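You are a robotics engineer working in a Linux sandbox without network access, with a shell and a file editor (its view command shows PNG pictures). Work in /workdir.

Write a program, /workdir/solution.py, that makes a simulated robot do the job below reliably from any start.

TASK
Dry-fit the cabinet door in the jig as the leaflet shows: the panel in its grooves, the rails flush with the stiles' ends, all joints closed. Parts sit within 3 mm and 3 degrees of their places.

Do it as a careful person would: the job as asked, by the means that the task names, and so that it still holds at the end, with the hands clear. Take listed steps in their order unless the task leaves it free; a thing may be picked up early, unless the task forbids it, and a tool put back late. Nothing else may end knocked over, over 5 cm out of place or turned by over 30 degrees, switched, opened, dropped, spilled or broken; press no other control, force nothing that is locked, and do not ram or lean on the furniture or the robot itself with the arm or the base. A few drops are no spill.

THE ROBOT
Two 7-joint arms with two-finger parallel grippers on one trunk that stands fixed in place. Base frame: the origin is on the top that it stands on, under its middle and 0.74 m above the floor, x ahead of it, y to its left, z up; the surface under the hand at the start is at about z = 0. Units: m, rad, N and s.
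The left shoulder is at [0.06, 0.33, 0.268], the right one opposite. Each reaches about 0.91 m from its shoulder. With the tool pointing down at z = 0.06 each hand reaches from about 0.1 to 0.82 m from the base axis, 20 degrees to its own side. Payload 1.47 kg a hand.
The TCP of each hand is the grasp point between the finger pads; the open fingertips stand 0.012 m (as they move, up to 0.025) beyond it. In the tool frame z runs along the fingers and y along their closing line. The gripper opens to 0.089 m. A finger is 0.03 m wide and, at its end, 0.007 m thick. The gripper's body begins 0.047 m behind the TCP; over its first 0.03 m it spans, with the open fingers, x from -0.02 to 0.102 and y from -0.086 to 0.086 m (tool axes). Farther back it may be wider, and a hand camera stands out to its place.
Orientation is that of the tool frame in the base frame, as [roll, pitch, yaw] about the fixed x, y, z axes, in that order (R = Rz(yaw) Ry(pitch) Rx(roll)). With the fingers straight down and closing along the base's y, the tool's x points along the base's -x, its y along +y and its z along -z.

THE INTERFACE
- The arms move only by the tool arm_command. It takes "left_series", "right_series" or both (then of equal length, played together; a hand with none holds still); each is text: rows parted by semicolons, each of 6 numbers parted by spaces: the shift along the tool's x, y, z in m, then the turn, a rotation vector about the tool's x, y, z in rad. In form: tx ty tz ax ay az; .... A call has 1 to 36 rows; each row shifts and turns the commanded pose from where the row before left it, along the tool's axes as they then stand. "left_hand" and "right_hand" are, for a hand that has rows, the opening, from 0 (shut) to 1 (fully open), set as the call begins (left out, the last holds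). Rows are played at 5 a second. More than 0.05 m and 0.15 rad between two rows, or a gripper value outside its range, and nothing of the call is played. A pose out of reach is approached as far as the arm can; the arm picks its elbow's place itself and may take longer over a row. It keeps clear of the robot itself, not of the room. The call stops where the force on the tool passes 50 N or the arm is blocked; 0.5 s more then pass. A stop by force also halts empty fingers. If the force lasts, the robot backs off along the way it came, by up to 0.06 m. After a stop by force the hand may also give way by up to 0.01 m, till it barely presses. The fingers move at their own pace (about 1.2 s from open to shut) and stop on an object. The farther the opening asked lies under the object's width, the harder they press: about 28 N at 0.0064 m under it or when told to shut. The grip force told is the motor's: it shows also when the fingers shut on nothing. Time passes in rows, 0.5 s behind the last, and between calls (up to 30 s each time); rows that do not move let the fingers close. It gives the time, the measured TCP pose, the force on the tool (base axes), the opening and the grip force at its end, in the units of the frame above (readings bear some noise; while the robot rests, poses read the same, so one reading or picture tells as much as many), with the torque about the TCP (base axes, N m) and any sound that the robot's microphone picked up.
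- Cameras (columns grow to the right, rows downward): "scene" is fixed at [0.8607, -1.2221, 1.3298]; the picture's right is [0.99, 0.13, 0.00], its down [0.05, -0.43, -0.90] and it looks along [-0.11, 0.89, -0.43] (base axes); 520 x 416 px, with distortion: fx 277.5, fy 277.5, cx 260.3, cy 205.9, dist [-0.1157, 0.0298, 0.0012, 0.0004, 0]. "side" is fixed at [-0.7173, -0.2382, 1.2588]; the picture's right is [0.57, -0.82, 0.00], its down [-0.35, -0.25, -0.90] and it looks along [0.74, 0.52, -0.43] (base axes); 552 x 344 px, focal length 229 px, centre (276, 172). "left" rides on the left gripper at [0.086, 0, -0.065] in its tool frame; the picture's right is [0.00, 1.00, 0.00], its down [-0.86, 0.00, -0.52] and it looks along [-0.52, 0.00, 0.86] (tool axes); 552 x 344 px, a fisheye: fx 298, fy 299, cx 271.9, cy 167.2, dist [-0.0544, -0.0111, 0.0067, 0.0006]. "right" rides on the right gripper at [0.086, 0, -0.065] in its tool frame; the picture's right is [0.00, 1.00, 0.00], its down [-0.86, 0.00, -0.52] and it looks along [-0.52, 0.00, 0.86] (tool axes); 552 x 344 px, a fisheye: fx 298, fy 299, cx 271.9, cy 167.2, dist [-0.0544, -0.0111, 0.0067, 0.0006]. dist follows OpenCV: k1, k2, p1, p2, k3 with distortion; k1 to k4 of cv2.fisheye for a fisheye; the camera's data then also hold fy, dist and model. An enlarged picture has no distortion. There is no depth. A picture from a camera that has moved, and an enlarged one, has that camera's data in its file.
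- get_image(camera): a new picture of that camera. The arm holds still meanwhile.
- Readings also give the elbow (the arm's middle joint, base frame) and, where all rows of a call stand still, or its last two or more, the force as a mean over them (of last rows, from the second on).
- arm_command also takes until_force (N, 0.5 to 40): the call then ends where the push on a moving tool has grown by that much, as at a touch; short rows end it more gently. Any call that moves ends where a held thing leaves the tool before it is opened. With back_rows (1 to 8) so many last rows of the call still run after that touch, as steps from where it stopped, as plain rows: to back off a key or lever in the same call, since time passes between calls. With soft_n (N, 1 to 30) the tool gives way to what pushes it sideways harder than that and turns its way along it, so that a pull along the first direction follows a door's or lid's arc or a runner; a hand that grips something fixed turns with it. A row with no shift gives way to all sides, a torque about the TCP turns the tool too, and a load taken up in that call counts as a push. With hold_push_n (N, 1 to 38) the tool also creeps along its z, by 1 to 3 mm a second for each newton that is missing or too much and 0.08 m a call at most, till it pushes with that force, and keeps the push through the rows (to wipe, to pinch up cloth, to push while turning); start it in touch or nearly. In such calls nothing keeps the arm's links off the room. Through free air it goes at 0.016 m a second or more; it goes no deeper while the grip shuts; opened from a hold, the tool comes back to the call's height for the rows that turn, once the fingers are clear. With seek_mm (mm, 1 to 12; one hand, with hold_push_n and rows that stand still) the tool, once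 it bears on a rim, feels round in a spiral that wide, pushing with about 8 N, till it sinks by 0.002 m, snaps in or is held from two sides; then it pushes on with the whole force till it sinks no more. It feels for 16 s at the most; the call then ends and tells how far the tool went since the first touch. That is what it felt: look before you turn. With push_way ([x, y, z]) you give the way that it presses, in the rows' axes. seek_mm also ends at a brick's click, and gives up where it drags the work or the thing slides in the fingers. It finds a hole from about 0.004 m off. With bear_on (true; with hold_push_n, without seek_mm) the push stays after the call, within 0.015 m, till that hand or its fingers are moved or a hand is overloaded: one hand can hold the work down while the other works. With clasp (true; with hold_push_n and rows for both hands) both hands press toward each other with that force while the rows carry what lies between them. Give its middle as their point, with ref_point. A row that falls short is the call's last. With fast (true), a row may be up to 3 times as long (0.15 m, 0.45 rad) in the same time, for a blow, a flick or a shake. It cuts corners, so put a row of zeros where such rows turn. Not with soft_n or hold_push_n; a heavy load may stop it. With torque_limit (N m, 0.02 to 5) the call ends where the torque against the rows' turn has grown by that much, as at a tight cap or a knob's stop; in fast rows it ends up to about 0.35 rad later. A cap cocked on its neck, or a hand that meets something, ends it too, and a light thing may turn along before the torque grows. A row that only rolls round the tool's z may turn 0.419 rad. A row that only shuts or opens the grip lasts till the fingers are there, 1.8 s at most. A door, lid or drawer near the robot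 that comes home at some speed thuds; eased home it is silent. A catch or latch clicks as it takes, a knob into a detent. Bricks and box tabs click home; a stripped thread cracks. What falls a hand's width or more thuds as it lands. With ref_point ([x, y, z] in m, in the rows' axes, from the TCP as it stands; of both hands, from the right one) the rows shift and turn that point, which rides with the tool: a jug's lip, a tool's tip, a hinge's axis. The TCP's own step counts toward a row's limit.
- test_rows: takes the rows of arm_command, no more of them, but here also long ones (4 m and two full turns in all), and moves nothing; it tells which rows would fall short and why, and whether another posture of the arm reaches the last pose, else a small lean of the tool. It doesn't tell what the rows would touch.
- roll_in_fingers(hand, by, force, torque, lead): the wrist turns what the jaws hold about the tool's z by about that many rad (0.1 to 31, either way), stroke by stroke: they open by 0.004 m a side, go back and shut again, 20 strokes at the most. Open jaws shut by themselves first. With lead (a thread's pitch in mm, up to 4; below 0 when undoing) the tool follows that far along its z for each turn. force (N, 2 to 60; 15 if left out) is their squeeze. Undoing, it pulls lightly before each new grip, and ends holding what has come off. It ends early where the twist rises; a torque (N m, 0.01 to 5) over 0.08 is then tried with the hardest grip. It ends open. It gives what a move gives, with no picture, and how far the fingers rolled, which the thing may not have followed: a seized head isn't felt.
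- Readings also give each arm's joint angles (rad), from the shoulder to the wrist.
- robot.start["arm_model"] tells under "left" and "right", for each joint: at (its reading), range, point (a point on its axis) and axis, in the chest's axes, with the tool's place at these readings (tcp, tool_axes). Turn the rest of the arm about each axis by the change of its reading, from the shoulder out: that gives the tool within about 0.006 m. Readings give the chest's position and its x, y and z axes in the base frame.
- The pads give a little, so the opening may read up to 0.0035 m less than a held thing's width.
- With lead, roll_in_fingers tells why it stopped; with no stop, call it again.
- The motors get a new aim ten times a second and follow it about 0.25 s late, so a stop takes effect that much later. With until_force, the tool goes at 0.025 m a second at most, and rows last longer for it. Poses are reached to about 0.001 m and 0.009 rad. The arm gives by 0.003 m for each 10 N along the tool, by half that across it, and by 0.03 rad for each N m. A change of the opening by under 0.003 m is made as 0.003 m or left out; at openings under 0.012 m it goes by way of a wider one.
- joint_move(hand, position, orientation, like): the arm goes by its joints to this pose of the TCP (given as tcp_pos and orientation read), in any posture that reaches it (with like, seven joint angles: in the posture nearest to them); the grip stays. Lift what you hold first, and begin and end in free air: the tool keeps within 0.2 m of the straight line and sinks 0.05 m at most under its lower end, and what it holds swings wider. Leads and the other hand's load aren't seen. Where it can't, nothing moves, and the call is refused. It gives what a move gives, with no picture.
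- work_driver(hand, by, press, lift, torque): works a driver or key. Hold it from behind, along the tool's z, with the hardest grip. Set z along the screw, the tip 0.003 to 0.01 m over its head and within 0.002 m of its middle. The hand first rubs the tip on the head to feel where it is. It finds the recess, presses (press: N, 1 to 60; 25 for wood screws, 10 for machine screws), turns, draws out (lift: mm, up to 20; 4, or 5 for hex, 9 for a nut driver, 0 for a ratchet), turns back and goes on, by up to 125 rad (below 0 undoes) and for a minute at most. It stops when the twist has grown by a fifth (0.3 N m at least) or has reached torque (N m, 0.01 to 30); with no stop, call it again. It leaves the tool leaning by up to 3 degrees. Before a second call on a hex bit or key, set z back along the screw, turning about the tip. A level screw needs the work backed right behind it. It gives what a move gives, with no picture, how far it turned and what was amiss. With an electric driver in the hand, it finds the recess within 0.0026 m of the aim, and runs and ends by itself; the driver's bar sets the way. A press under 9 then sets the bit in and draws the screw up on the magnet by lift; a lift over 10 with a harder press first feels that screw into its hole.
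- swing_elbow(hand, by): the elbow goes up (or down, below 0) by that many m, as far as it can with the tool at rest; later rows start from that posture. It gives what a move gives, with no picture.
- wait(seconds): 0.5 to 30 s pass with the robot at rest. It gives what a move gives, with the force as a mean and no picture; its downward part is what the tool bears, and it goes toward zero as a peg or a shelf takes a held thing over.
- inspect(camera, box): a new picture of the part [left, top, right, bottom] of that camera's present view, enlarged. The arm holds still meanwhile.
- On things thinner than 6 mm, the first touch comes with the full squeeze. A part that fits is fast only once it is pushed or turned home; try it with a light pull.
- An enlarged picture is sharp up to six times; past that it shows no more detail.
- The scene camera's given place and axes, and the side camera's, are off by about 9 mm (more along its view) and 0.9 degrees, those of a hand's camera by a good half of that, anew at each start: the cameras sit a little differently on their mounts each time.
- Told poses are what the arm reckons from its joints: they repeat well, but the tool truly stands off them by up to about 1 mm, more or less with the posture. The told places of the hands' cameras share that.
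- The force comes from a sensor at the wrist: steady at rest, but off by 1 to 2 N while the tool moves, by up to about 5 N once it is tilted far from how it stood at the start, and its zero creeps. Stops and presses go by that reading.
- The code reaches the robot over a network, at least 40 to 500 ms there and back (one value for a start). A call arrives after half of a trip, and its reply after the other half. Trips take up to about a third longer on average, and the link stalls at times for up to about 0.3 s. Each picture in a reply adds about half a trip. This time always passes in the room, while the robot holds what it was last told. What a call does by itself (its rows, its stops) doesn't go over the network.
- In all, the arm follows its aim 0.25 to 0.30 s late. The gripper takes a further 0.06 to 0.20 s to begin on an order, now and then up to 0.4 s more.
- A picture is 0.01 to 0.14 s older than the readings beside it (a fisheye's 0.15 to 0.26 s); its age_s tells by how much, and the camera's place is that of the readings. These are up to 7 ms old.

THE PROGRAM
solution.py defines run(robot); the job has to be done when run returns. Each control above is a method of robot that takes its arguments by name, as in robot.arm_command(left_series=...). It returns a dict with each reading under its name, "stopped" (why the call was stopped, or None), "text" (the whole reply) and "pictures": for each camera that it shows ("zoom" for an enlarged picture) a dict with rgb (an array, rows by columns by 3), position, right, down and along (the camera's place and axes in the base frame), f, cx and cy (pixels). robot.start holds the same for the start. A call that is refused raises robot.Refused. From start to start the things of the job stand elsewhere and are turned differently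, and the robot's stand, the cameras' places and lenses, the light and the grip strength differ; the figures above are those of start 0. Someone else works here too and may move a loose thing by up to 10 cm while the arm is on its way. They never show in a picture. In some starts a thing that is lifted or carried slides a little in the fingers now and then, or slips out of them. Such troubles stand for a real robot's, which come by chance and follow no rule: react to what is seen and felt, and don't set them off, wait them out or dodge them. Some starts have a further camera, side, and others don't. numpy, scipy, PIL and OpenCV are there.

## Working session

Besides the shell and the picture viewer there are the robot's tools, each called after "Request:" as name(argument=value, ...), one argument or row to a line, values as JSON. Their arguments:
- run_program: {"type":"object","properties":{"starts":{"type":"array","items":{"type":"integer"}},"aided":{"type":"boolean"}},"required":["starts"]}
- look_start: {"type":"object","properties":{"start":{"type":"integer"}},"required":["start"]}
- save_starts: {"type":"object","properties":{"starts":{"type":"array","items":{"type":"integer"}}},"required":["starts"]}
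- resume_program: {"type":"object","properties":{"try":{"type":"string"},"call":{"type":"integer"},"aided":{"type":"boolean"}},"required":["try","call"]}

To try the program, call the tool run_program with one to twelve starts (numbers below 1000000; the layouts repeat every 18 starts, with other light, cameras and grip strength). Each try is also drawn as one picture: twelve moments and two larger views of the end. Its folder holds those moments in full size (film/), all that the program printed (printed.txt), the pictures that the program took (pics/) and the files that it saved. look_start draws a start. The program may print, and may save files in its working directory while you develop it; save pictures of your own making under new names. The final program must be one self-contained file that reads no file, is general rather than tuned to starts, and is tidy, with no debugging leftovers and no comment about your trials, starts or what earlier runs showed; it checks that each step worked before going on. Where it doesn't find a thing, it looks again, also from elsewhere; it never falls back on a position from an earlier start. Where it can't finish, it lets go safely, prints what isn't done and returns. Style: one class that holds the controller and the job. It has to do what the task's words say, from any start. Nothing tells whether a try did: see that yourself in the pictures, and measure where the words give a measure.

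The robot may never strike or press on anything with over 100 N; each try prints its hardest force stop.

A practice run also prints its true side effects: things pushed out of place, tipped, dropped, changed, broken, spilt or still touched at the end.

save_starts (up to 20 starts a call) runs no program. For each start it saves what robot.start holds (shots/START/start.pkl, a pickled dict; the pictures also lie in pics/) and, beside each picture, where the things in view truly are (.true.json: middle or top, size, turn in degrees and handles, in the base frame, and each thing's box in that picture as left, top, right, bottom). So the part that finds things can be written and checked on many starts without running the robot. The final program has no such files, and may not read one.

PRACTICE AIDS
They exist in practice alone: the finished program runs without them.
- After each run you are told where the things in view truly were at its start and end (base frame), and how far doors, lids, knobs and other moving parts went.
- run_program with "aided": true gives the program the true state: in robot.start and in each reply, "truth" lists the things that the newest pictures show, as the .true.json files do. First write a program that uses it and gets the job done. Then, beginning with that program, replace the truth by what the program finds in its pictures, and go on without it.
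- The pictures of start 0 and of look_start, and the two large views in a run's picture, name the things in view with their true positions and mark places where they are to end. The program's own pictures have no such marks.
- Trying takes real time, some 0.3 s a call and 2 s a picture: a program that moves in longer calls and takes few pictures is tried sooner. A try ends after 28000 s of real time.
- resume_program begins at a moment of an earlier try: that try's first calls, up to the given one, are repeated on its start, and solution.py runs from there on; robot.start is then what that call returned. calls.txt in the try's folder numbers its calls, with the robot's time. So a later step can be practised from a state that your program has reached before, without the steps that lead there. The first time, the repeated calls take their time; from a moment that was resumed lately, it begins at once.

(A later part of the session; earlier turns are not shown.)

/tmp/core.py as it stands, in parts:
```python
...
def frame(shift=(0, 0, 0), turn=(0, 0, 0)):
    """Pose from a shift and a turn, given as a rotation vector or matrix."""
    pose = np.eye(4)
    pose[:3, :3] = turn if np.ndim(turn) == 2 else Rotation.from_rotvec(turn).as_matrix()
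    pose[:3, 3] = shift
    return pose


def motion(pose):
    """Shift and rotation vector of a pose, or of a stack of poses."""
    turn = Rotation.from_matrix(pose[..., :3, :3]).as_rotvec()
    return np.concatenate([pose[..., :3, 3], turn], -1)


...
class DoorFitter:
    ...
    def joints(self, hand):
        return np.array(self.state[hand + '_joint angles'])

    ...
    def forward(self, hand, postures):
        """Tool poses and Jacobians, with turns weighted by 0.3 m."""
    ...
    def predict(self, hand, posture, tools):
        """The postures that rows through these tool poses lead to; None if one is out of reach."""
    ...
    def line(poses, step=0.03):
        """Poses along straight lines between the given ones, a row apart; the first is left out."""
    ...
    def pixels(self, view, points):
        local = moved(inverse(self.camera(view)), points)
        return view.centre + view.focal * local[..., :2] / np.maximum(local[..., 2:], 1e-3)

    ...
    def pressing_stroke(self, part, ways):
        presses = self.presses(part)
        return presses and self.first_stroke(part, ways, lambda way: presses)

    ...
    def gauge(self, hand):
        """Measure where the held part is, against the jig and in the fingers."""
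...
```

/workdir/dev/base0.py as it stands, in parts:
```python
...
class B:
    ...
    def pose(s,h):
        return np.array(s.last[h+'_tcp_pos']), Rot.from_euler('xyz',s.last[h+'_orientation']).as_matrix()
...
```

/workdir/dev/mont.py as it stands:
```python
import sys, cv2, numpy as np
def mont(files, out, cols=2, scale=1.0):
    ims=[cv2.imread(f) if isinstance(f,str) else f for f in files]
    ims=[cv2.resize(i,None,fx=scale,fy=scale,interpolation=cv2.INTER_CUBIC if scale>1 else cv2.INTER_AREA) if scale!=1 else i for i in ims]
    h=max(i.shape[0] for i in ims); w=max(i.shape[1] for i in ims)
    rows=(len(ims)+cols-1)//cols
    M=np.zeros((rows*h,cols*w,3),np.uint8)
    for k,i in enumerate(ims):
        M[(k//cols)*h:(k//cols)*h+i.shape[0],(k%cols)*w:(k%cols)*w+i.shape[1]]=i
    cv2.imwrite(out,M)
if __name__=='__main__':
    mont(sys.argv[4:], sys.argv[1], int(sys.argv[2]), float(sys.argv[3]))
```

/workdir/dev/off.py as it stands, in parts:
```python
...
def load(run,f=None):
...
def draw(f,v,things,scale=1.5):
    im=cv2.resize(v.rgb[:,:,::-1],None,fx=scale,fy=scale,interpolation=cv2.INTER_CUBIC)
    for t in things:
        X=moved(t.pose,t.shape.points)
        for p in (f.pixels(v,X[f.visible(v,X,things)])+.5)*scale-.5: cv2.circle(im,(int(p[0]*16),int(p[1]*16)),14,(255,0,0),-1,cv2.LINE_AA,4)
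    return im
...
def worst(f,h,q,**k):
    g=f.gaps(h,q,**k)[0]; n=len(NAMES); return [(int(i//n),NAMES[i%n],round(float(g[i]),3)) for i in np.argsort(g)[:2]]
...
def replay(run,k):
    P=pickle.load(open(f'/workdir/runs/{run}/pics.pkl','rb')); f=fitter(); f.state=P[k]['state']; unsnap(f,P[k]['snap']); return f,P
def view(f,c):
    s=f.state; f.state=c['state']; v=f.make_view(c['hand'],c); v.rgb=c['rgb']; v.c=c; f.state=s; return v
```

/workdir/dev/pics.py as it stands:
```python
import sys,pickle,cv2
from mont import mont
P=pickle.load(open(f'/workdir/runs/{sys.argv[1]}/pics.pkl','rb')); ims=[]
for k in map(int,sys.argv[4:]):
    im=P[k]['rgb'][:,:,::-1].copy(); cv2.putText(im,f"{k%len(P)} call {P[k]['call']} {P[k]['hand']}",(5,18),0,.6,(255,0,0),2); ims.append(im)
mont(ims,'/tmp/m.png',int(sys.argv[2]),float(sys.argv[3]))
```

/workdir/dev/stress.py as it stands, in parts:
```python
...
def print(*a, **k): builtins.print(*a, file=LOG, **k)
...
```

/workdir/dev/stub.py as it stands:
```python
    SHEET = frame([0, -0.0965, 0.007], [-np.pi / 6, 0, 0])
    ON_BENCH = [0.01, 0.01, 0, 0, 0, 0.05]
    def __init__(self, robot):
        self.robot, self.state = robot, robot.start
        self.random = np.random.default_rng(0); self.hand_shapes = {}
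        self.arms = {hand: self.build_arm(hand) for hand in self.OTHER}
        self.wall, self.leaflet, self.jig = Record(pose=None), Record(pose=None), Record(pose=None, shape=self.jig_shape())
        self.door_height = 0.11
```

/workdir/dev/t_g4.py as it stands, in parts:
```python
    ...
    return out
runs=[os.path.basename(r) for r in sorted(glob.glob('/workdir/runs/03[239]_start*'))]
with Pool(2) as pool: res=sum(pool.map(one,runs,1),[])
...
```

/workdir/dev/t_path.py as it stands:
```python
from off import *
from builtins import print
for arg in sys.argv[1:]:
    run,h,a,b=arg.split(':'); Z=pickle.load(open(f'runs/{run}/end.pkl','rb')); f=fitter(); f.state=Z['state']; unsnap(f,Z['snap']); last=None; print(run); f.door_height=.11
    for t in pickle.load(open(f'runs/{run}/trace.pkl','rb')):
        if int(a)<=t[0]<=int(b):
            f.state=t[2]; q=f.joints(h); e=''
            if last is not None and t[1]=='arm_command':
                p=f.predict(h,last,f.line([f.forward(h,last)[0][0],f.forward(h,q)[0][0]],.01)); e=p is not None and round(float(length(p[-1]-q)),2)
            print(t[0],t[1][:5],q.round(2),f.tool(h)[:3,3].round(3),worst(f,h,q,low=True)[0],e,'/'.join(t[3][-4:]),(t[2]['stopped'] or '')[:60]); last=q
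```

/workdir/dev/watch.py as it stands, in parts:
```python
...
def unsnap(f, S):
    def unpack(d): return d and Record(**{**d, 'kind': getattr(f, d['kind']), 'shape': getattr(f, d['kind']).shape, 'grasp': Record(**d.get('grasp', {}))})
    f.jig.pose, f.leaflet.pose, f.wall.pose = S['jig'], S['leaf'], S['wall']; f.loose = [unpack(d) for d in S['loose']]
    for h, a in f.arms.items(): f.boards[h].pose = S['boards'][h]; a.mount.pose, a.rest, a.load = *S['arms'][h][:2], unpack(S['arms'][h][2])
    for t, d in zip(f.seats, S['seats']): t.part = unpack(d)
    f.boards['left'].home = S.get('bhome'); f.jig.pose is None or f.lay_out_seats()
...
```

```bash
cd /workdir && cat src/40_fit.py
```

```text
    # ------------------------------------------------------------------ measuring

    def make_view(self, hand, picture):
        axes = Rotation.from_matrix(np.c_[picture['right'], picture['down'], picture['along']]).as_matrix()
        tone = cv2.GaussianBlur(np.log(picture['rgb'].astype(np.float32) + 20), (0, 0), 0.8)
        peer = self.OTHER[hand]
        middles, radii = self.body(peer, self.joints(peer))
        balls = np.unique(np.c_[middles[0, :6].reshape(-1, 3), radii[:6].ravel()], axis=0)
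        fingers = Record(shape=Record(planes=self.hand(hand).shape.planes[:2]), pose=self.tool(hand))
        return Record(arm=self.arms[hand], told=frame(picture['position'], axes), pose=np.eye(4), tone=tone,
                      focal=picture['f'], centre=np.array([picture['cx'], picture['cy']]) - 0.5,
                      hands=[fingers, self.hand(peer)], balls=balls, edges={})

    @staticmethod
    def camera(view):
        """Where the camera truly was: as told, corrected for its mount and for this one view."""
        return view.told @ view.arm.mount.pose @ view.pose

    def pixels(self, view, points):
        local = moved(inverse(self.camera(view)), points)
        return view.centre + view.focal * local[..., :2] / np.maximum(local[..., 2:], 1e-3)

    def visible(self, view, points, things):
        """Which points lie in the picture and behind neither these things nor the robot."""
        eye, pixels = self.camera(view)[:3, 3], self.pixels(view, points)
        seen = np.all((pixels > 5) & (pixels < np.array(view.tone.shape[1::-1]) - 6), 1)
        for thing in [*things, *view.hands]:
            seen[seen] = ~self.hidden(thing, eye, points[seen])
        rays, balls = points[seen] - eye, view.balls[:, :3] - eye
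        along = unit(rays) @ balls.T
        hit = (length(balls) ** 2 - along ** 2 < view.balls[:, 3] ** 2) & (along > 0) & (along < length(rays)[:, None])
        seen[seen] = ~hit.any(1)
        return seen

    def match(self, view, thing, chosen, reach):
        """For edge points of a thing: the edge's normal in the picture, and offset and strength of the nearest step.

        Reach and offset count in units of a pixel or, from close by, of the width of an eased edge.
        """
        points = moved(thing.pose, thing.shape.points[chosen])
        pixels = self.pixels(view, points)
        along = unit(self.pixels(view, points + 1e-3 * thing.shape.ways[chosen] @ thing.pose[:3, :3].T) - pixels)
        normal = along[:, ::-1] * [-1, 1]
        slack = np.hypot(0.9, 4e-4 * view.focal / length(points - self.camera(view)[:3, 3]).mean())
        reach = reach * slack
        marks = np.arange(-np.ceil(reach) - 2, np.ceil(reach) + 3)
        grid = (pixels[:, None] + marks[:, None] * normal[:, None]).astype(np.float32)
        along = along[:, None].astype(np.float32)
        profile = sum(cv2.remap(view.tone, grid + k * along, None, cv2.INTER_LINEAR, borderMode=cv2.BORDER_REPLICATE)
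                      for k in (-3, -1.5, 0, 1.5, 3)) / 5
        slope = length(profile[:, 2:] - profile[:, :-2]) / 2
        before, at, after = slope[:, :-2], slope[:, 1:-1], slope[:, 2:]
        peak = (at >= before) & (at > after) & (at > 0.012)
        offsets = marks[2:-2] + peak * 0.5 * (before - after) / np.minimum(before - 2 * at + after, -1e-9)
        strength = peak * np.minimum(at / 0.05, 1)
        best = np.arange(len(points)), (strength * np.exp(-0.5 * (offsets / (0.6 * reach)) ** 2)).argmax(1)
        return normal / slack, offsets[best] / slack, strength[best]

    def adjust(self, things, views, free, reaches, others=()):
        """Shift poses till the things' edges lie on the pictures' edges, looking less far each round.

        free lists (record, leeway of its six degrees of freedom); a record is a thing, a view or a camera mount.
        """
        leeway = np.concatenate([spread for _, spread in free]) + 1e-9
        total = np.zeros(len(leeway))
        for turn, reach in enumerate(reaches):
            if turn % 3 == 0:
                pairs = [(view, thing, self.visible(view, moved(thing.pose, thing.shape.points), [*things, *others]))
                         for view in views for thing in things]
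            rows = []
            for view, thing, seen in pairs:
                if not seen.any():
                    continue
                normal, offset, weight = self.match(view, thing, seen, reach)
                into = inverse(self.camera(view)) @ thing.pose
                own = thing.shape.points[seen]
                local = moved(into, own)
                slope = np.c_[normal, -np.sum(normal * local[:, :2], 1) / local[:, 2]] * view.focal / local[:, 2:]
                by_thing = np.c_[slope @ into[:3, :3], np.cross(own, slope @ into[:3, :3])]
                by_camera = -np.c_[slope, np.cross(local, slope)]
                blocks = [by_thing if who is thing else by_camera * (who is view or who is view.arm.mount)
                          for who, _ in free]
                rows.append(np.column_stack([*blocks, offset, weight]))
            if not rows:
                return
            rows = np.vstack(rows)
            slopes, offsets, step = rows[:, :-2], rows[:, -2], np.zeros(len(leeway))
            for width in (1, 0.5, 0.3, 0.25):
                weighted = slopes.T * rows[:, -1] ** 2 / (1 + ((offsets - slopes @ step) / (width * reach)) ** 2)
                weighted /= reach ** 2
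                step = np.linalg.solve(weighted @ slopes + np.diag(leeway ** -2.0),
                                       weighted @ offsets - total / leeway ** 2)
            total += step
            for (who, _), change in zip(free, step.reshape(-1, 6)):
                who.pose = who.pose @ frame(change[:3], change[3:])

    def tally(self, thing, views, others):
        """For each direction of a thing's edges: how many points the pictures bear out, and how many are visible."""
        hits, counts = np.zeros((2, 3))
        for view in views:
            seen = self.visible(view, moved(thing.pose, thing.shape.points), [thing, *others])
            if seen.any():
                _, offset, strength = self.match(view, thing, seen, 3)
                hits += strength * np.exp(-0.5 * (offset / 1.2) ** 2) @ thing.shape.ways[seen] ** 2
                counts += np.sum(thing.shape.ways[seen] ** 2, 0)
        return hits, counts

    def support(self, thing, views, others=()):
        """The share of a thing's visible edges that the pictures bear out; short edges count for more than their length."""
        hits, counts = self.tally(thing, views, others)
        return np.average(hits / (counts + 2), weights=np.sqrt(counts + 0.1))

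    def evidence(self, part, views, others):
        """What speaks for a part's pose, to be weighed against another: edges found or missed, and shade in its groove."""
        hits, counts = self.tally(part, views, others)
        lines = moved(part.pose, part.shape.groove + [[[0, y, 0]] for y in (0, 0.0065, -0.0065)])
        total = np.sum(hits - 0.45 * counts)
        for view in views:
            seen = self.visible(view, lines.reshape(-1, 3), [part, *others]).reshape(3, -1).all(0)
            if seen.any():
                pixels = self.pixels(view, lines[:, seen]).astype(np.float32)
                groove, *lips = cv2.remap(view.tone[..., 0], pixels, None, cv2.INTER_LINEAR)
                distinct = np.clip(length(pixels[1] - pixels[2]) - 5, 0, 12)
                total += distinct @ (np.clip(np.minimum(*lips) - groove, -0.2, 0.3) - 0.06)
        return total

    @staticmethod
    def edge_map(view, blur):
        """At half size and for eight directions: how near a pixel is to an edge that runs that way."""
        if blur not in view.edges:
            gx, gy = (cv2.Sobel(view.tone, cv2.CV_32F, k, 1 - k, scale=1 / 8) for k in (1, 0))
            xx, xy, yy = (cv2.GaussianBlur((a * b).sum(2), (0, 0), 1) for a, b in ((gx, gx), (gx, gy), (gy, gy)))
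            angle, strength = np.arctan2(-2 * xy, yy - xx), np.sqrt(np.hypot(2 * xy, yy - xx))
            ridge = cv2.Canny((gx * 4000).astype(np.int16), (gy * 4000).astype(np.int16), 36, 60, L2gradient=True) > 0
            maps = []
            for k in range(8):
                aligned, nearness = ridge & (np.cos(angle - k * np.pi / 4) > 0.8), 0
                for level in (0.015, 0.04):
                    away = cv2.distanceTransform(np.uint8(~(aligned & (strength > level))), cv2.DIST_L2, 3)[::2, ::2]
                    nearness = nearness + 0.5 * np.exp(-0.5 * np.minimum(away / blur, 9) ** 2)
                maps.append(np.pad(nearness[1:-1, 1:-1], 1))
            view.edges[blur] = np.array(maps)
        return view.edges[blur]

    def on_edges(self, view, points, ways, blur):
        """How well edge points with their directions fall on the picture's edges, from 0 to 1."""
        edges, pixels = self.edge_map(view, blur), self.pixels(view, points)
        along = self.pixels(view, points + 1e-3 * ways) - pixels
        direction = np.rint(np.arctan2(along[..., 1], along[..., 0]) * 8 / np.pi).astype(int) % 8
        cell = np.clip(np.rint(pixels / 2), 0, np.array(edges.shape[:0:-1]) - 1).astype(int)
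        return edges[direction, cell[..., 1], cell[..., 0]]

    @staticmethod
    def places(xs, ys, yaws):
        """A grid of poses on the bench."""
        poses = np.tile([frame(turn=[0, 0, yaw]) for yaw in yaws], (len(xs), len(ys), 1, 1, 1))
        poses[..., 0, 3], poses[..., 1, 3] = np.reshape(xs, (-1, 1, 1)), np.reshape(ys, (-1, 1))
        return poses.reshape(-1, 4, 4)

    def search(self, thing, views, places, leeway, others=()):
        """Put a thing at the best of these places, or leave it near its own; returns how well the pictures bear it out."""
        usual, scores = Record(shape=thing.shape, pose=places.mean(0) if thing.pose is None else thing.pose), 0
        for view in views:
            seen = self.visible(view, moved(usual.pose, thing.shape.points), [*others] + [usual] * (thing.pose is not None))
            if thing.pose is None:
                seen &= ~self.hidden(Record(shape=thing.shape, pose=np.eye(4)), [0, 0, 9], thing.shape.points)
            sample = self.random.permutation(np.flatnonzero(seen))[:min(seen.sum() // 3, 50)]
            points, ways = thing.shape.points[sample], thing.shape.ways[sample]
            scores = scores + np.concatenate([
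                self.on_edges(view, moved(some, points), ways @ some[:, :3, :3].transpose(0, 2, 1), 5).sum(1)
                for some in np.array_split(places, len(places) // 2000 + 1)])
        starts, found = [] if thing.pose is None else [thing.pose], []
        apart = max(0.01, length(thing.shape.high - thing.shape.low) / 35)
        for _ in range(6):
            starts.append(places[scores.argmax()])
            scores[length(moved(places - starts[-1], thing.shape.corners[:8])).max(1) < apart] = 0
        for thing.pose in starts:
            self.adjust([thing], views, [(thing, leeway)], (8, 6, 4, 3, 2, 2), others)
            found.append((self.support(thing, views, others), thing.pose))
        quality, thing.pose = max(found, key=lambda entry: entry[0] + 0.03 * (entry is found[0]))
        return quality

    def find_steel_plate(self, views):
        """The place where two dark grey strips flank a wooden base."""
        grid = np.stack(np.meshgrid(np.arange(0, 1, 0.005), np.arange(-0.6, 0.6, 0.005), 0.008, indexing='ij'), -1)
        steel = 0
        for view in views:
            usual = np.median(view.tone, (0, 1))
            grey = view.tone[..., 0] - view.tone[..., 2] < usual[0] - usual[2] - 0.22
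            dark = view.tone[..., 1] < usual[1] - 0.2
            layers = np.dstack([grey & dark, grey]).astype(np.float32)
            steel = steel + cv2.remap(layers, self.pixels(view, grid[:, :, 0]).astype(np.float32), None, cv2.INTER_LINEAR)
        steel = cv2.GaussianBlur(steel, (0, 0), 1)
        places = self.places(np.arange(0.33, 0.68, 0.008), np.arange(-0.25, 0.3, 0.008), np.arange(0, np.pi, 0.05))
        scores = 0
        for y, layer, sign in ((0.06, 0, 1), (-0.06, 0, 1), (0, 1, -1), (0.09, 0, -0.5), (-0.09, 0, -0.5)):
            cell = np.rint(moved(places, np.linspace([-0.135, y, 0], [0.135, y, 0], 10)) / 0.005).astype(int)
            scores = scores + sign * steel[cell[..., 0], cell[..., 1] + 120, layer].sum(1)
        return places[scores.argmax()]
```

```bash
cd /workdir && sed -i 's#runs/03\[239\]_start\*#runs/041_start*#' dev/t_g4.py && cat >> dev/t_g4.py <<'E'
print([r[1:] for r in res if r[0].endswith('218')][:10])
E
dev/py dev/t_g4.py 2>&1 | cut -c1-1200; dev/py dev/pics.py 041_start218 4 0.9 49 50 51 52 >/dev/null 2>&1
```

```text
127
[('041_start218', 51, 'rail', 0.81, 0.73, -60), ('041_start218', 49, 'rail', 0.71, 0.73, -3), ('041_start207', 58, 'rail', 0.62, 0.57, 23), ('041_start207', 66, 'rail', 0.83, 0.67, 36), ('041_start203', 54, 'rail', 0.79, 0.62, 39), ('041_start203', 58, 'rail', 0.77, 0.6, 40), ('041_start218', 78, 'rail', 0.83, 0.69, 42), ('041_start203', 56, 'rail', 0.78, 0.61, 43), ('041_start218', 45, 'rail', 0.83, 0.71, 43), ('041_start203', 52, 'rail', 0.81, 0.61, 47), ('041_start218', 72, 'rail', 0.81, 0.64, 47), ('041_start218', 74, 'rail', 0.83, 0.67, 47), ('041_start215', 58, 'rail', 0.78, 0.59, 48), ('041_start218', 43, 'rail', 0.68, 0.6, 50)]
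[('041_start217', 178, 'stile', 0.86, 0.67, 38), ('041_start219', 181, 'stile', 0.74, 0.61, 48), ('041_start215', 151, 'stile', 0.87, 0.63, 59), ('041_start216', 250, 'stile', 0.81, 0.62, 63), ('041_start217', 180, 'stile', 0.87, 0.63, 66), ('041_start201', 170, 'stile', 0.83, 0.61, 70), ('041_start203', 175, 'stile', 0.84, 0.6, 70), ('041_start215', 153, 'stile', 0.88, 0.61, 73), ('041_start218', 168, 'stile', 0.81, 0.57, 74), ('041_start207', 177, 'stile', 0.77, 0.56, 75), ('041_start202', 30, 'stile', 0.74, 0.75, 85), ('041_start201', 29, 'stile', 0.77, 0.83, 88), ('041_start214', 141, 'stile', 0.82, 0.58, 91), ('041_start203', 177, 'stile', 0.92, 0.61, 93)]
[(32, 'stile', 0.83, 0.81, 152), (34, 'stile', 0.81, 0.8, 138), (43, 'rail', 0.68, 0.6, 50), (45, 'rail', 0.83, 0.71, 43), (47, 'rail', 0.84, 0.72, 50), (49, 'rail', 0.71, 0.73, -3), (51, 'rail', 0.81, 0.73, -60), (72, 'rail', 0.81, 0.64, 47), (74, 'rail', 0.83, 0.67, 47), (76, 'rail', 0.84, 0.66, 56)]
```

View /tmp/m.png

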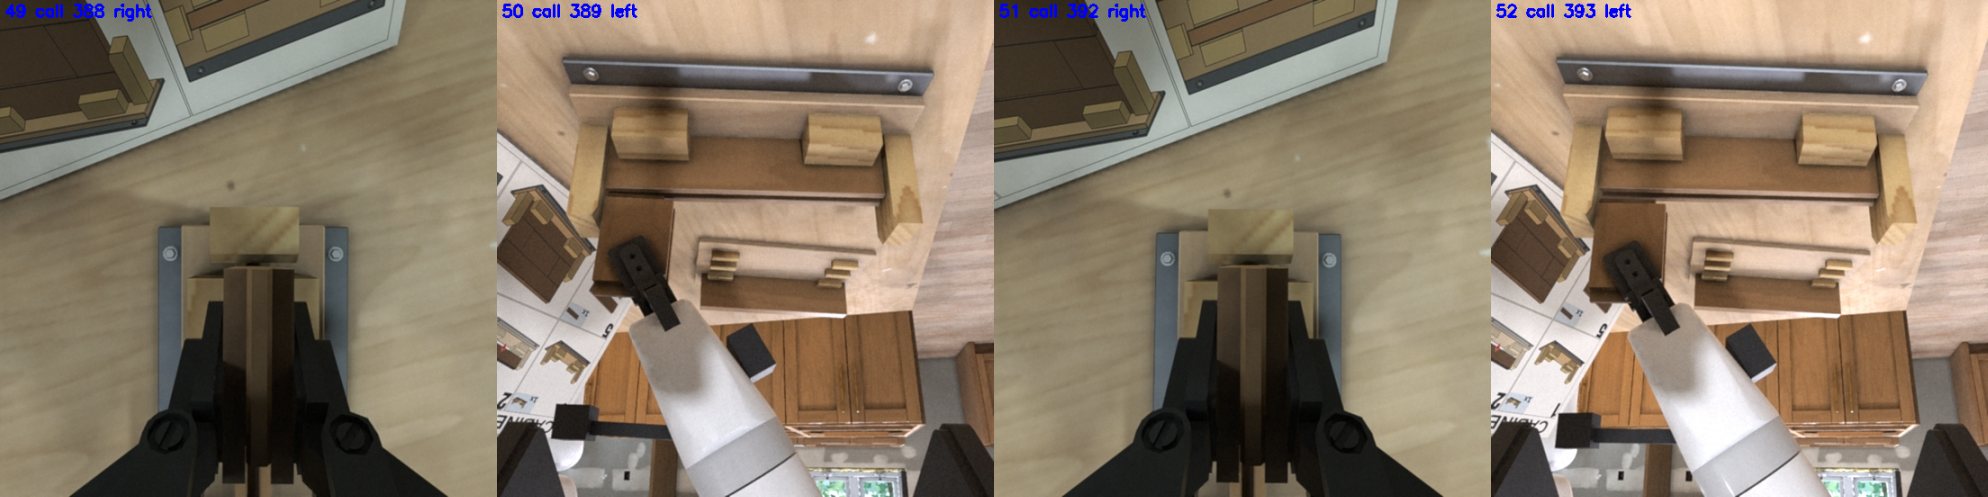

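```bash
cd /workdir && cat > /tmp/t1.py <<'E'
from off import *
import core; core.mm=lambda T: np.round(1000*motion(T),1)
from builtins import print
f,P=replay('041_start218',47); ims=[]
for k in (47,49,51):
    unsnap(f,P[k]['snap']); f.state=P[k]['state']; hand=P[k]['hand']; part=f.arms[hand].load
    V=[view(f,c) for c in P[k:k+2]]; it=iter(V); f.picture=lambda *a: next(it)
    before=part.in_hand
    try: f.gauge(hand)
    except RuntimeError as e: print(e)
    print()
    for v in V:
        im=draw(f,v,[part],2.5); c=(f.pixels(v,part.pose[None,:3,3])[0]*2.5).astype(int); r=240
        im=np.pad(im,((r,r),(r,r),(0,0)))[c[1]:c[1]+2*r,c[0]:c[0]+2*r]; ims.append(im)
cv2.imwrite('/tmp/m.png',np.vstack([np.hstack(ims[0::2]),np.hstack(ims[1::2])]))
E
cp /tmp/t1.py dev/t_tmp.py; dev/py dev/t_tmp.py 2>&1 | cut -c1-200; dev/py dev/t_path.py 041_start218:right:380:392 | cut -c1-200
```

```text
   gauge 0.84 [0.85, 0.74] slip [ 0.1  0.1  0.1  0.1 -0.2 -0.5] 
   gauge 0.71 [0.87, 0.76] slip [ -0.5  -0.1   2.9  -0.2 -29.1  -0.2] 
   gauge 0.81 [0.86, 0.76] slip [ 0.1 -0.1  0.  -0.4  3.3 -1. ] the rail's groove faces the wrong way

041_start218
382 arm_c [ 0.63  0.44 -0.02  1.59  0.42  1.46 -2.35] [0.421 0.041 0.188] (2, 'rod', 0.06)  lower/line_up/feel/play 
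383 wait [ 0.63  0.44 -0.02  1.59  0.42  1.46 -2.35] [0.421 0.041 0.188] (2, 'rod', 0.06)  line_up/gauge/door_views/picture 
386 arm_c [ 0.62  0.48 -0.01  1.64  0.42  1.39 -2.37] [0.422 0.042 0.155] (2, 'rod', 0.06) 0.01 lower/line_up/feel/play 
387 wait [ 0.62  0.47 -0.01  1.64  0.42  1.39 -2.37] [0.422 0.042 0.155] (2, 'rod', 0.06)  line_up/gauge/door_views/picture 
390 arm_c [ 0.6   0.5   0.    1.59  0.44  1.44 -2.39] [0.423 0.041 0.159] (2, 'rod', 0.06) 0.0 lower/line_up/feel/play 
391 wait [ 0.6   0.5   0.    1.59  0.44  1.44 -2.39] [0.423 0.041 0.159] (2, 'rod', 0.06)  line_up/gauge/door_views/picture 
```

View /tmp/m.png

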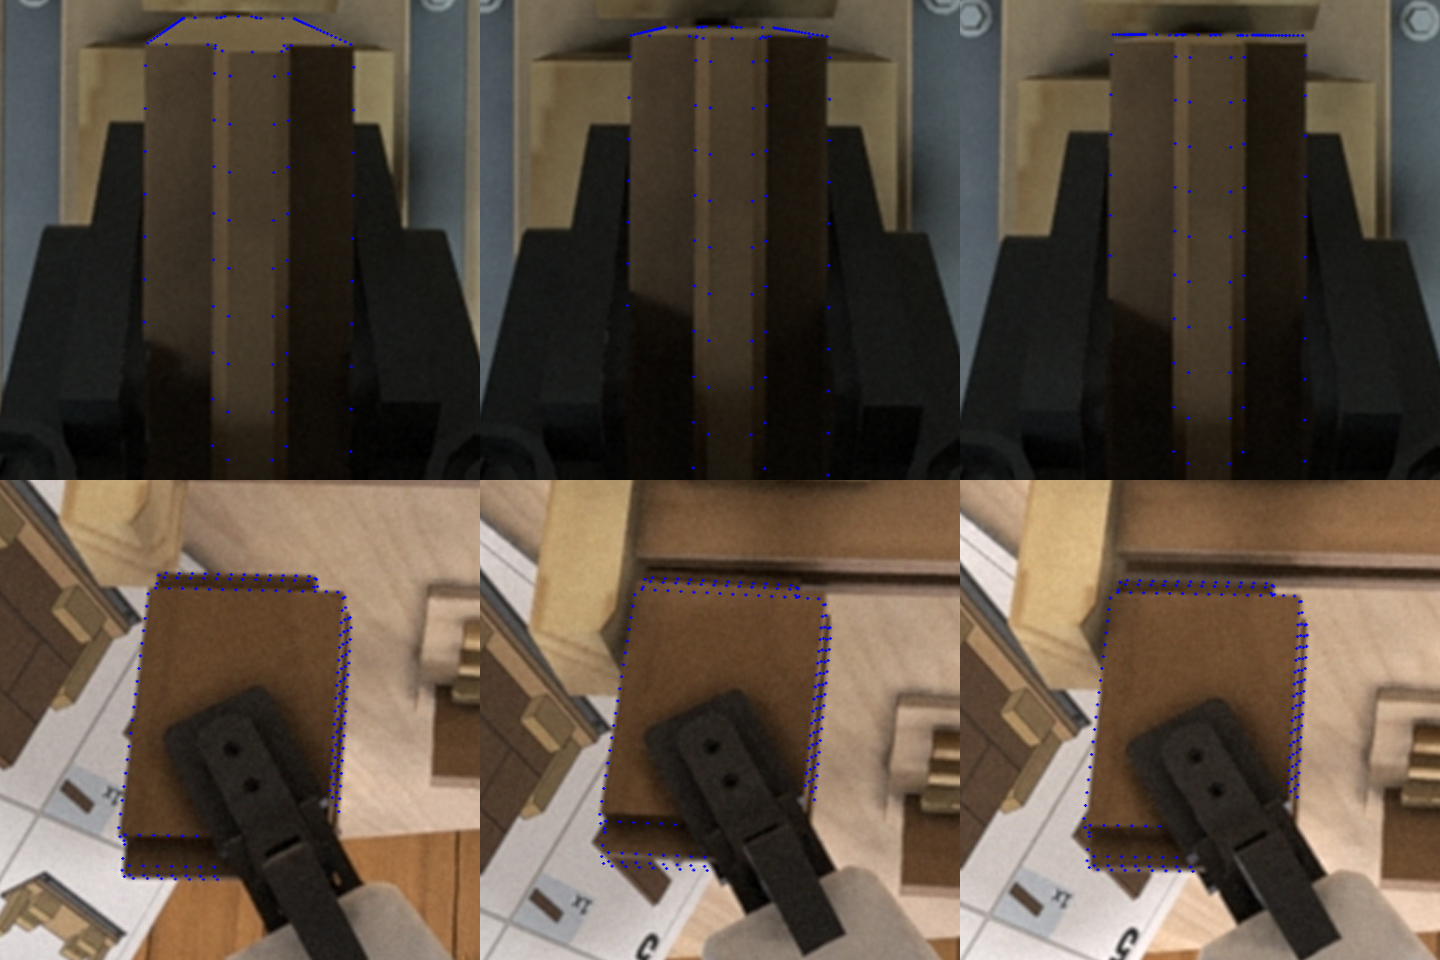

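```bash
cd /workdir && cat > dev/t_tmp.py <<'E'
from off import *
import core; core.mm=lambda T: np.round(1000*motion(T),1)
from builtins import print
f,P=replay('041_start203',92); b=f.boards['left']
goal=frame([0,.18,0])@b.pose
s=f.pressing_stroke(b,[[goal]]); print(s.hand,s.posture,s.cost)
st=[t for t in pickle.load(open('runs/041_start203/trace.pkl','rb')) if t[0]==670][0][2]; f.state=st
for q in (s.posture,f.joints('left')):
    L=f.line([f.forward('left',q)[0][0],*s.tools]); Q=f.predict('left',q,L); print(q.round(2), Q is not None and [ (worst(f,'left',x,low=True)[0]) for x in Q[::2]], Q is not None and Q[-1])
E
dev/py dev/t_tmp.py 2>&1 | cut -c1-600; cat dev/fake.py; cat dev/t_carry.py; cat dev/t_esc3.py | head -30
```

```text
   drag left board [ 0.462  0.359 -0.   ] to [0.462 0.539] -0.0 2 [-0.   0.1 -1. ] 0.025 12
left [ 1.5948  0.827  -1.9058  2.2482  0.6972  1.3073  1.326 ] 11.52738099957609
[ 1.59  0.83 -1.91  2.25  0.7   1.31  1.33] [(1, 'rod', 0.024), (1, 'rod', 0.033), (1, 'rod', 0.052), (2, 'rod', 0.06), (2, 'rod', 0.06), (2, 'rod', 0.06), (2, 'rod', 0.06)] [ 0.7604  0.8574 -1.2585  2.2339  1.0007  0.8764  0.8466]
[ 1.48  1.08 -1.92  2.22  0.88  1.48  1.18] [(2, 'rod', 0.06), (1, 'leaflet', 0.047), (1, 'leaflet', 0.026), (1, 'leaflet', -0.003), (1, 'leaflet', -0.02), (1, 'leaflet', -0.022), (0, 'leaflet', -0.043)] [ 0.8383  1.1583 -1.4131  2.2067  1.2435  1.1336  0.7284]
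import numpy as np, pickle, time, sys
from scipy.spatial.transform import Rotation
class Fake:
    def __init__(s,n,S,drift=0.03):
        s.start=pickle.load(open(f'/workdir/shots/{n}/start.pkl','rb')); s.st=dict(s.start); s.S=S; s.rng=np.random.default_rng(n); s.drift=drift; s.trace=[]; s.calls=0; s.swings=0
    def put(s,h,q):
        T=s.f.forward(h,q)[0][0]; s.st=dict(s.st); s.st.update({h+'_joint angles':q,h+'_tcp_pos':T[:3,3],h+'_orientation':Rotation.from_matrix(T[:3,:3]).as_euler('xyz'),'stopped':None}); s.trace.append(q); return s.st
    def arm_command(s,**k):
        h='left' if 'left_series' in k else 'right'; q=np.array(s.st[h+'_joint angles']); T=s.f.tool(h); s.calls+=1; b=s.rng.normal(0,s.drift,7)
        for r in k[h+'_series'].split(';'):
            r=np.array(r.split(),float); T=T@s.S.frame(r[:3],r[3:]); q1=s.f.reach(h,q[None],T,4)[0]; q=s.f.reach(h,q1+b*np.linalg.norm(q1-q),T,3)[0][0]; s.put(h,q)
        return s.st
    def swing_elbow(s,hand,by):
        q=np.array(s.st[hand+'_joint angles']); T=s.f.forward(hand,q)[0][0]; z=s.f.elbow_height(hand,q)[0]+by; s.swings+=1
        for i in range(100):
            w,r,_=s.f.swivel(hand,q[None])
            if (z-s.f.elbow_height(hand,q)[0])*by<=0 or abs(r[0])<.003: break
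            q=s.f.reach(hand,q+w*np.sign(r*by)*.05,T,3)[0][0]; s.put(hand,q)
        return s.st
    def wait(s,seconds): return s.st
    def inspect(s,camera,box): s.boxes=getattr(s,'boxes',[])+[(box,s.st[camera+'_joint angles'])]; return {'text':'','pictures':{'zoom':{}}}
    Refused=Exception
from off import *
import core
from fake import Fake
from builtins import print
def dry(f):
    k=Fake(14,core); k.f=f; k.st=dict(f.state); f.robot=k; f.sight=lambda *a:None; f.check_grips=lambda:None; k.carry=[]
    f.force=lambda h:np.zeros(3)
    put=k.put
    def put2(h,q):
        if f.arms[h].load: k.carry.append((f.forward(h,q)[0][0]@f.arms[h].load.in_hand)[:3,3])
        return put(h,q)
    k.put=put2
    def grip(h,o): k.st=f.state=dict(k.st); f.state[h+'_grip_width']=o or f.want
    f.grip=grip; take=f.take
    def take2(part,hold,p): f.want=hold.grasp.width; take(part,hold,p); k.first=getattr(k,'first',k.calls+k.swings)
    f.take=take2; core.print=lambda *a,**k:None; core.mm=mm
    return k
def cases(runs):
    for r in runs:
        P=pickle.load(open(f'runs/{r}/pics.pkl','rb'))
        for i,c in enumerate(P):
            if c['stack'][-3:]==['fetch','take','sight'] and 'examine' in P[i-1]['stack']:
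                f=fitter(); f.state=P[i-1]['state']; unsnap(f,c['snap'])
                seat=[s for s in f.seats if not s.part][0]; tcp=np.array(P[i+1]['state'][c['hand']+'_tcp_pos'])
                part=min([p for p in f.loose if p.kind is seat.kind],key=lambda p:length(p.pose[:3,3]-tcp))
                tr=f.travel; f.travel=lambda *a:None
                for h in f.arms: f.arms[h].rest=None; f.park(h)
                f.travel=tr
                yield r,i,f,part,seat
if __name__=='__main__':
  for r,i,f,part,seat in cases(sys.argv[1:]):
    k=dry(f); t=time.time(); at=part.pose
    try:
        g,h,m=f.choose_holds(part,seat)
        f.fetch(part,g,h,m); f.travel(h.hand,h.postures[-1]); C=np.array(k.carry)
        print(r[4:],i,seat.kind.name,show(g,at),m and h.hand[0] or '-',f'calls {k.calls+k.swings-k.first} rows {len(C)} len {length(np.diff(C,axis=0)).sum():.2f}',np.round(C.min(0)[:2],2),np.round(C.max(0),2),f'{time.time()-t:.0f}s',flush=True)
    except Exception as e: print(r,i,'FAIL',repr(e))
from off import *
import core as S
from fake import Fake
from builtins import print
from multiprocessing import Pool
def job(n):
    out=[]
    def print(*a,**k): out.extend(a)
    S.print=print
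    r=Fake(n,S,.05); f=r.f=S.DoorFitter(r); t=time.time()
    if f.joints('left')[1]>=.05: return [n,'free']
    T=truth(n,'leaflet'); J=truth(n,'jig')
    if not T or not J: return [n,'no truth']
    T=T[0]; J=J[0]; yaw=np.radians(T['yaw']); 
    f.wall.pose=S.frame([-.002,.520+.1*(n%18==1),0]); f.leaflet.pose=home=S.frame([*T['centre'][:2],0],[0,0,yaw]); f.jig.pose=S.frame([*J['centre'][:2],0],[0,0,np.radians(J['yaw'])])
    f.find_jig=f.find_leaflet=f.find_wall=f.calibrate=lambda *a:0
    print(n,np.round(T['centre'][:2],3),round(yaw,2))
    sl=f.slide_leaflet
    def slide(goal): print('slide',motion(inverse(home)@goal)[[0,1,5]].round(2)); sl(goal); print(f.joints('right')[:2].round(1))
    f.slide_leaflet=slide
    fol=f.follow
    def follow(h,P):
        r.trace=[]; c=r.calls; fol(h,P)
        if h=='left' and len(r.trace)>30:
            g=f.gaps('left',np.array(r.trace[4:])).min(1); k=g.argmin()
            print(r.calls-c,worst(f,'left',r.trace[4+k])[0],'|')
    f.follow=follow
    try: f.get_ready(); print(worst(f,'left',f.joints('left'))[0],round(time.time()-t))
    except RuntimeError as e: print('FAIL',e)
    return out
```

```bash
cd /workdir && cat dev/t_sim.py; grep -h "drag left board" -A3 runs/041_start*/log.txt | cut -c1-140 | grep -v "^--" | head -70
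```

```text
from off import *
import core, io, contextlib; core.mm=mm; core.show=show
from t_drop import plan
from scipy.optimize import linprog
from multiprocessing import Pool
def scene(run):
    E=pickle.load(open(f'/workdir/runs/{run}/end.pkl','rb')); f=fitter(); f.state=dict(E['state']); S=E['snap']
    S['seats']=S['seats'][:3]+[None,None]; S['loose']=[]; S['bhome']=None; unsnap(f,S); f.boards['right'].pose=None
    for h,a in f.arms.items():
        a.load=None; T=f.forward(h,a.rest)[0][0]
        f.state.update({h+'_joint angles':a.rest,h+'_tcp_pos':T[:3,3],h+'_orientation':Rotation.from_matrix(T[:3,:3]).as_euler('xyz')})
    return f
def lay(f,p,x,y,yaw):
    "quasi-static rest on the things"
    base=frame([x,y,0],[0,0,yaw]); tilt=np.zeros(2)
    for it in range(3):
        R=frame(turn=Rotation.align_vectors([-tilt[0],-tilt[1],1],[0,0,1])[0].as_matrix())
        uv=moved(R,np.array(list(itertools.product(np.linspace(-.0717,.0717,49),np.linspace(-.0467,.0467,33),[0]))))*[1,1,0]
        X=moved(base,uv); h=np.zeros(len(X))
        for z in (.008,.009,.02,.021,.023,.05,.077,.11,.153):
            for t in f.things(p):
                if t is not f.leaflet: h[f.depth(t.shape,moved(inverse(t.pose),X+[0,0,z-.0005]))<0]=z
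        r=linprog([1,0,0],A_ub=-np.c_[np.ones(len(X)),uv[:,:2]],b_ub=-h,bounds=[(None,None)]*3); tilt=r.x[1:]
    R=frame([0,0,r.x[0]],Rotation.align_vectors([-tilt[0],-tilt[1],1],[0,0,1])[0].as_matrix())
    p.pose=base@R@frame([0,0,.003],[np.pi/2,0,0])
def yaw_of(T): return np.arctan2(T[1,0],T[0,0])
def sim(run,x,y,yaw,steps=9,name=None):
    f=scene(run); p=Record(kind=f.panel,shape=f.panel.shape,pose=None); f.loose=[p]; lay(f,p,x,y,yaw); p0=p.pose; been=[]
    f.touch_down=lambda part,s: setattr(f,'last',(part,s)); f.play=f.feel=lambda *a,**k:None; f.forget=f.clear_hands=f.survey=lambda *a,**k:None; f.state['stopped']=None
    def su(part):
        f.up=bool([b for b in f.berths(part) if b.away<.05 and f.pivots(part,b,b.away+.01)]); return f.up
    f.stand_up=su; f.up=False; o=io.StringIO(); res='LONG'; t=time.time()
    with contextlib.redirect_stdout(o):
        for i in range(steps):
            if abs(p.pose[2,1])<.85 and f.choose_holds(p,f.seats[3])[0]: res='GRASP'; break
            if not f.rescue(p): res='STUCK'; break
            if f.up: res='UP'; break
            T=f.last[1].goal if f.last[0] is p else p.pose; lay(f,p,*T[:2,3],yaw_of(T)); been.append(p.pose)
    if name: p.pose=p0; plan(f,p,been,name)
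    return res,i,round(time.time()-t),p0,[l.strip() for l in o.getvalue().split('\n') if 'drag ' in l]
def one(a):
    r=sim(*a); return f'{a[0][-3:]} ({a[1]:.3f},{a[2]:.3f},{a[3]:.2f}) z{r[3][2,3]*1000:.0f} t{np.degrees(np.arccos(min(1,abs(r[3][2,1])))):.0f} {r[0]}{r[1]} {r[2]}s'
def cases(n,seed=0):
    rng=np.random.default_rng(seed); out=[]
    for run in sorted(glob.glob('/workdir/runs/040_*')):
        f=scene(os.path.basename(run)); p=Record(kind=f.panel,shape=f.panel.shape); k=0
        if f.boards['left'].pose is None: continue
        while k<n:
            x,y,yaw=rng.normal(.46,.07),rng.uniform(.12,.5),rng.uniform(0,np.pi); lay(f,p,x,y,yaw)
            if p.pose[2,3]<.04 and f.room_between(p.shape,p.pose,[f.leaflet])>0 and .33<x<.66: out.append((os.path.basename(run),round(x,3),round(y,3),round(yaw,2))); k+=1
    return out
if __name__=='__main__':
    with Pool(2) as pool:
        for r in pool.imap(one,cases(int(sys.argv[1]),int(sys.argv[2]))): print(r,flush=True)
   drag left board [ 0.478  0.422 -0.   ] to [0.548 0.562] -0.0 2 [-0.1  0.  -1. ] 0.075 2
   touch left [-2.3 -0.1 -11.3|-7 -7 0] [-0.3 -0.6  0.7]
   dragged None [-0.4, -0.9, 9.3] [-0.23, 0.08, 0.03] [0.7 -1.1 0.3|-0 8 -1]
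<97><98><99><100>   find panel [0.78, 0.78, 0.77]
<178><179><180><181>   drag left board [ 0.542  0.548 -0.   ] to [0.478 0.422] -0.02 2 [ 0.1 -0.  -1. ] 0.075 3
   touch left [1.7 -0.8 -12.2|-0 3 -1] [-0.7  0.7  1.1]
   dragged None [1.7, 1.5, 8.9] [0.05, -0.05, -0.01] [3.4 -2.5 -10.2|13 12 -1]
<182><183><184><185>The door is dry-fitted.
   drag left board [ 0.491  0.388 -0.   ] to [0.491 0.478] -0.0 2 [-0.1 -0.  -1. ] 0.075 3
   touch left [-0.4 0.4 -0.4|2 1 -2] [-0.4  0.1  0.6]
   dragged None [-1.0, -3.7, 8.9] [-0.41, -0.26, -0.05] [-2.0 -0.9 0.8|13 -7 -1]
<115><116><117><118>   find panel [0.74, 0.74, 0.72]
   drag left board [ 0.492  0.401 -0.   ] to [0.492 0.541] 0.0 2 [-0.1 -0.  -1. ] 0.075 3
   touch left [-0.1 -0.2 -0.5|-0 1 -3] [0.3 0.  0.6]
   dragged None [-1.7, -3.3, 8.8] [-0.45, -0.26, -0.07] [-2.1 -1.5 1.0|13 -8 11]
<122><123><124><125>   find panel [0.62, 0.41, 0.4]
   drag left board [ 0.489  0.405 -0.   ] to [0.559 0.405] 0.0 2 [-0.1 -0.  -1. ] 0.075 3
   touch left [-0.1 0.3 -0.3|0 -2 2] [-0.1  0.   0.6]
   dragged None [-2.8, -1.1, 10.1] [-0.03, -0.28, 0.0] [-2.4 0.9 0.3|3 -7 2]
<138><139><140><141>   find panel [0.82, 0.82, 0.8]
<295><296><297><298>   drag left board [ 0.581  0.415 -0.   ] to [0.491 0.388] -0.09 2 [-0.1 -0.  -1. ] 0.075 3
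   touch left [-0.8 -0.0 -10.9|1 -8 -1] [ 0.5  0.5 -0.1]
   dragged None [-0.6, -0.7, 10.0] [0.14, -0.34, 0.01] [3.4 -0.8 0.3|1 16 -5]
<299><300><301><302>The door is dry-fitted.
   drag left board [ 0.462  0.359 -0.   ] to [0.462 0.539] -0.0 2 [-0.   0.1 -1. ] 0.025 11
670 Setback: the left arm has no room at the board.
<93><94>   check bottom stile 0.57 [-0.3 0.0 -0.0|-0 0 0]
   check first rail 0.77 [0.8 -0.0 -0.3|0 -0 -0]
   drag left board [ 0.461  0.36  -0.   ] to [0.461 0.54 ] -0.0 2 [-0.   0.1 -1. ] 0.025 11
838 Setback: the left arm has no room at the board.
<102><103>   check bottom stile 0.54 [-0.9 0.0 -0.0|-0 -0 0]
   check first rail 0.78 [0.8 -0.0 -0.7|0 3 -0]
   drag left board [ 0.463  0.36  -0.   ] to [0.463 0.54 ] 0.0 2 [-0.   0.1 -1. ] 0.025 11
   touch left [-0.1 0.6 -4.6|-5 -2 1] [0.1 0.1 0. ]
   dragged None [0.5, -4.4, 10.8] [0.14, -0.14, -0.05] [-0.7 2.0 -4.6|-7 -8 5]
<119><120><121><122>   find panel [0.82, 0.82, 0.81]
<183><184><185><186>   drag left board [ 0.469  0.526 -0.   ] to [0.462 0.359] -0.07 2 [-0.1 -0.  -1. ] 0.075 3
   touch left [-0.3 0.4 -10.8|-6 -6 3] [-0.3  0.8  1.7]
   dragged None [0.1, -0.3, 12.7] [0.4, 0.01, -0.06] [3.0 0.9 -2.0|-2 16 -6]
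<187><188><189><190>   drag left board [ 0.449  0.392 -0.   ] to [0.462 0.359] -0.26 2 [-0.1 -0.1 -1. ] 0.075 5
   touch left [-0.4 -0.3 -0.0|2 2 2] [-0.1 -0.2 -0.1]
   dragged None [-0.9, 1.2, 8.7] [0.47, -0.01, 0.23] [2.0 -2.0 0.8|4 6 -15]
<191><192><193><194>The door is dry-fitted.
   drag left board [0.464 0.357 0.   ] to [0.534 0.357] 0.0 2 [-0.4  0.  -0.9] 0.075 7
   touch left [1.1 -0.5 -0.1|1 2 1] [-0.2 -0.2  0.5]
   dragged None [-5.3, -0.3, 10.1] [-0.03, 0.07, 0.0] [0.5 -0.0 0.1|1 0 1]
<92><93><94><95>   find panel [0.72, 0.71, 0.7]
   drag left board [0.536 0.358 0.   ] to [0.606 0.358] -0.0 2 [-0.1  0.  -1. ] 0.075 2
   touch left [0.9 -0.5 -0.7|-1 2 2] [-0.2 -0.4  0.6]
   dragged None [-2.1, 0.3, 9.3] [-0.04, -0.05, -0.03] [1.3 -1.6 0.1|5 6 -2]
<99><100><101><102>   find panel [0.77, 0.77, 0.75]
   drag left board [0.607 0.356 0.   ] to [0.607 0.536] -0.0 2 [ 0.   0.4 -0.9] 0.025 4
   touch left [0.1 0.1 -1.9|-4 4 -2] [ 0.  -0.4  0.2]
   dragged None [-0.5, -4.5, 10.5] [-0.07, -0.2, -0.06] [-3.0 5.8 -3.5|-19 -5 2]
<114><115><116><117>   find panel [0.49, 0.38, 0.28]
<185><186><187><188>   drag left board [ 0.615  0.512 -0.   ] to [0.464 0.377] -0.11 2 [ 0.1  0.  -1. ] 0.075 14
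   touch left [1.4 -0.4 -12.1|5 0 3] [ 0.  -0.7  1.2]
   dragged None [0.8, -0.9, 11.3] [-0.06, 0.23, 0.12] [2.8 -0.1 0.7|1 5 -3]
!! 1687 arm_command the left upper arm leant on something, up to 56 N [1.223, -0.051, -1.339, 2.438, -0.068, 0.618, -0.082]
<189><190><191><192>   drag left board [0.493 0.399 0.   ] to [0.464 0.357] -0.03 2 [-0.1 -0.  -1. ] 0.075 3
   touch left [-0.6 -0.1 -0.4|-3 1 -1] [-0.4 -0.3  0.4]
   dragged None [1.4, 2.0, 8.1] [0.22, -0.09, -0.01] [-3.3 1.3 -0.1|-1 -14 -5]
<193><194><195><196>The door is dry-fitted.
   drag left board [ 0.485  0.371 -0.   ] to [0.555 0.551] 0.0 2 [-0.1  0.  -1. ] 0.075 5
   touch left [1.2 0.7 -11.3|1 6 -1] [0.2 0.4 0.8]
   dragged None [-2.6, -1.7, 6.8] [-0.07, -0.15, 0.05] [-1.2 2.0 8.9|-5 -4 -4]
<88><89><90><91>   find panel [0.75, 0.44, 0.42]
   drag left board [ 0.533  0.477 -0.   ] to [0.533 0.567] 0.0 2 [-0.1 -0.  -1. ] 0.075 2
   touch left [-1.0 -0.1 -11.7|-1 0 -1] [-0.3  0.4  0.7]
   dragged None [-1.4, -0.9, 7.7] [-0.17, -0.18, 0.08] [2.4 -1.0 0.0|-0 13 1]
```

```bash
cd /workdir
cat runs/0[34]*/log.txt 2>/dev/null | grep -a "stile [rl] w" | sed -E 's/.*stile [rl] (w[0-9]+) o\[[^]]*\] t\[ *(-?[0-9]+).*/\1 \2/' | sed 's/-//' | sort -k2 -n | uniq -c
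```

```text
    109 w19 0
      8 w19 24
     10 w19 40
     10 w57 40
      6 w57 43
      3 w57 60
      2 w19 111
      1 w57 114
```

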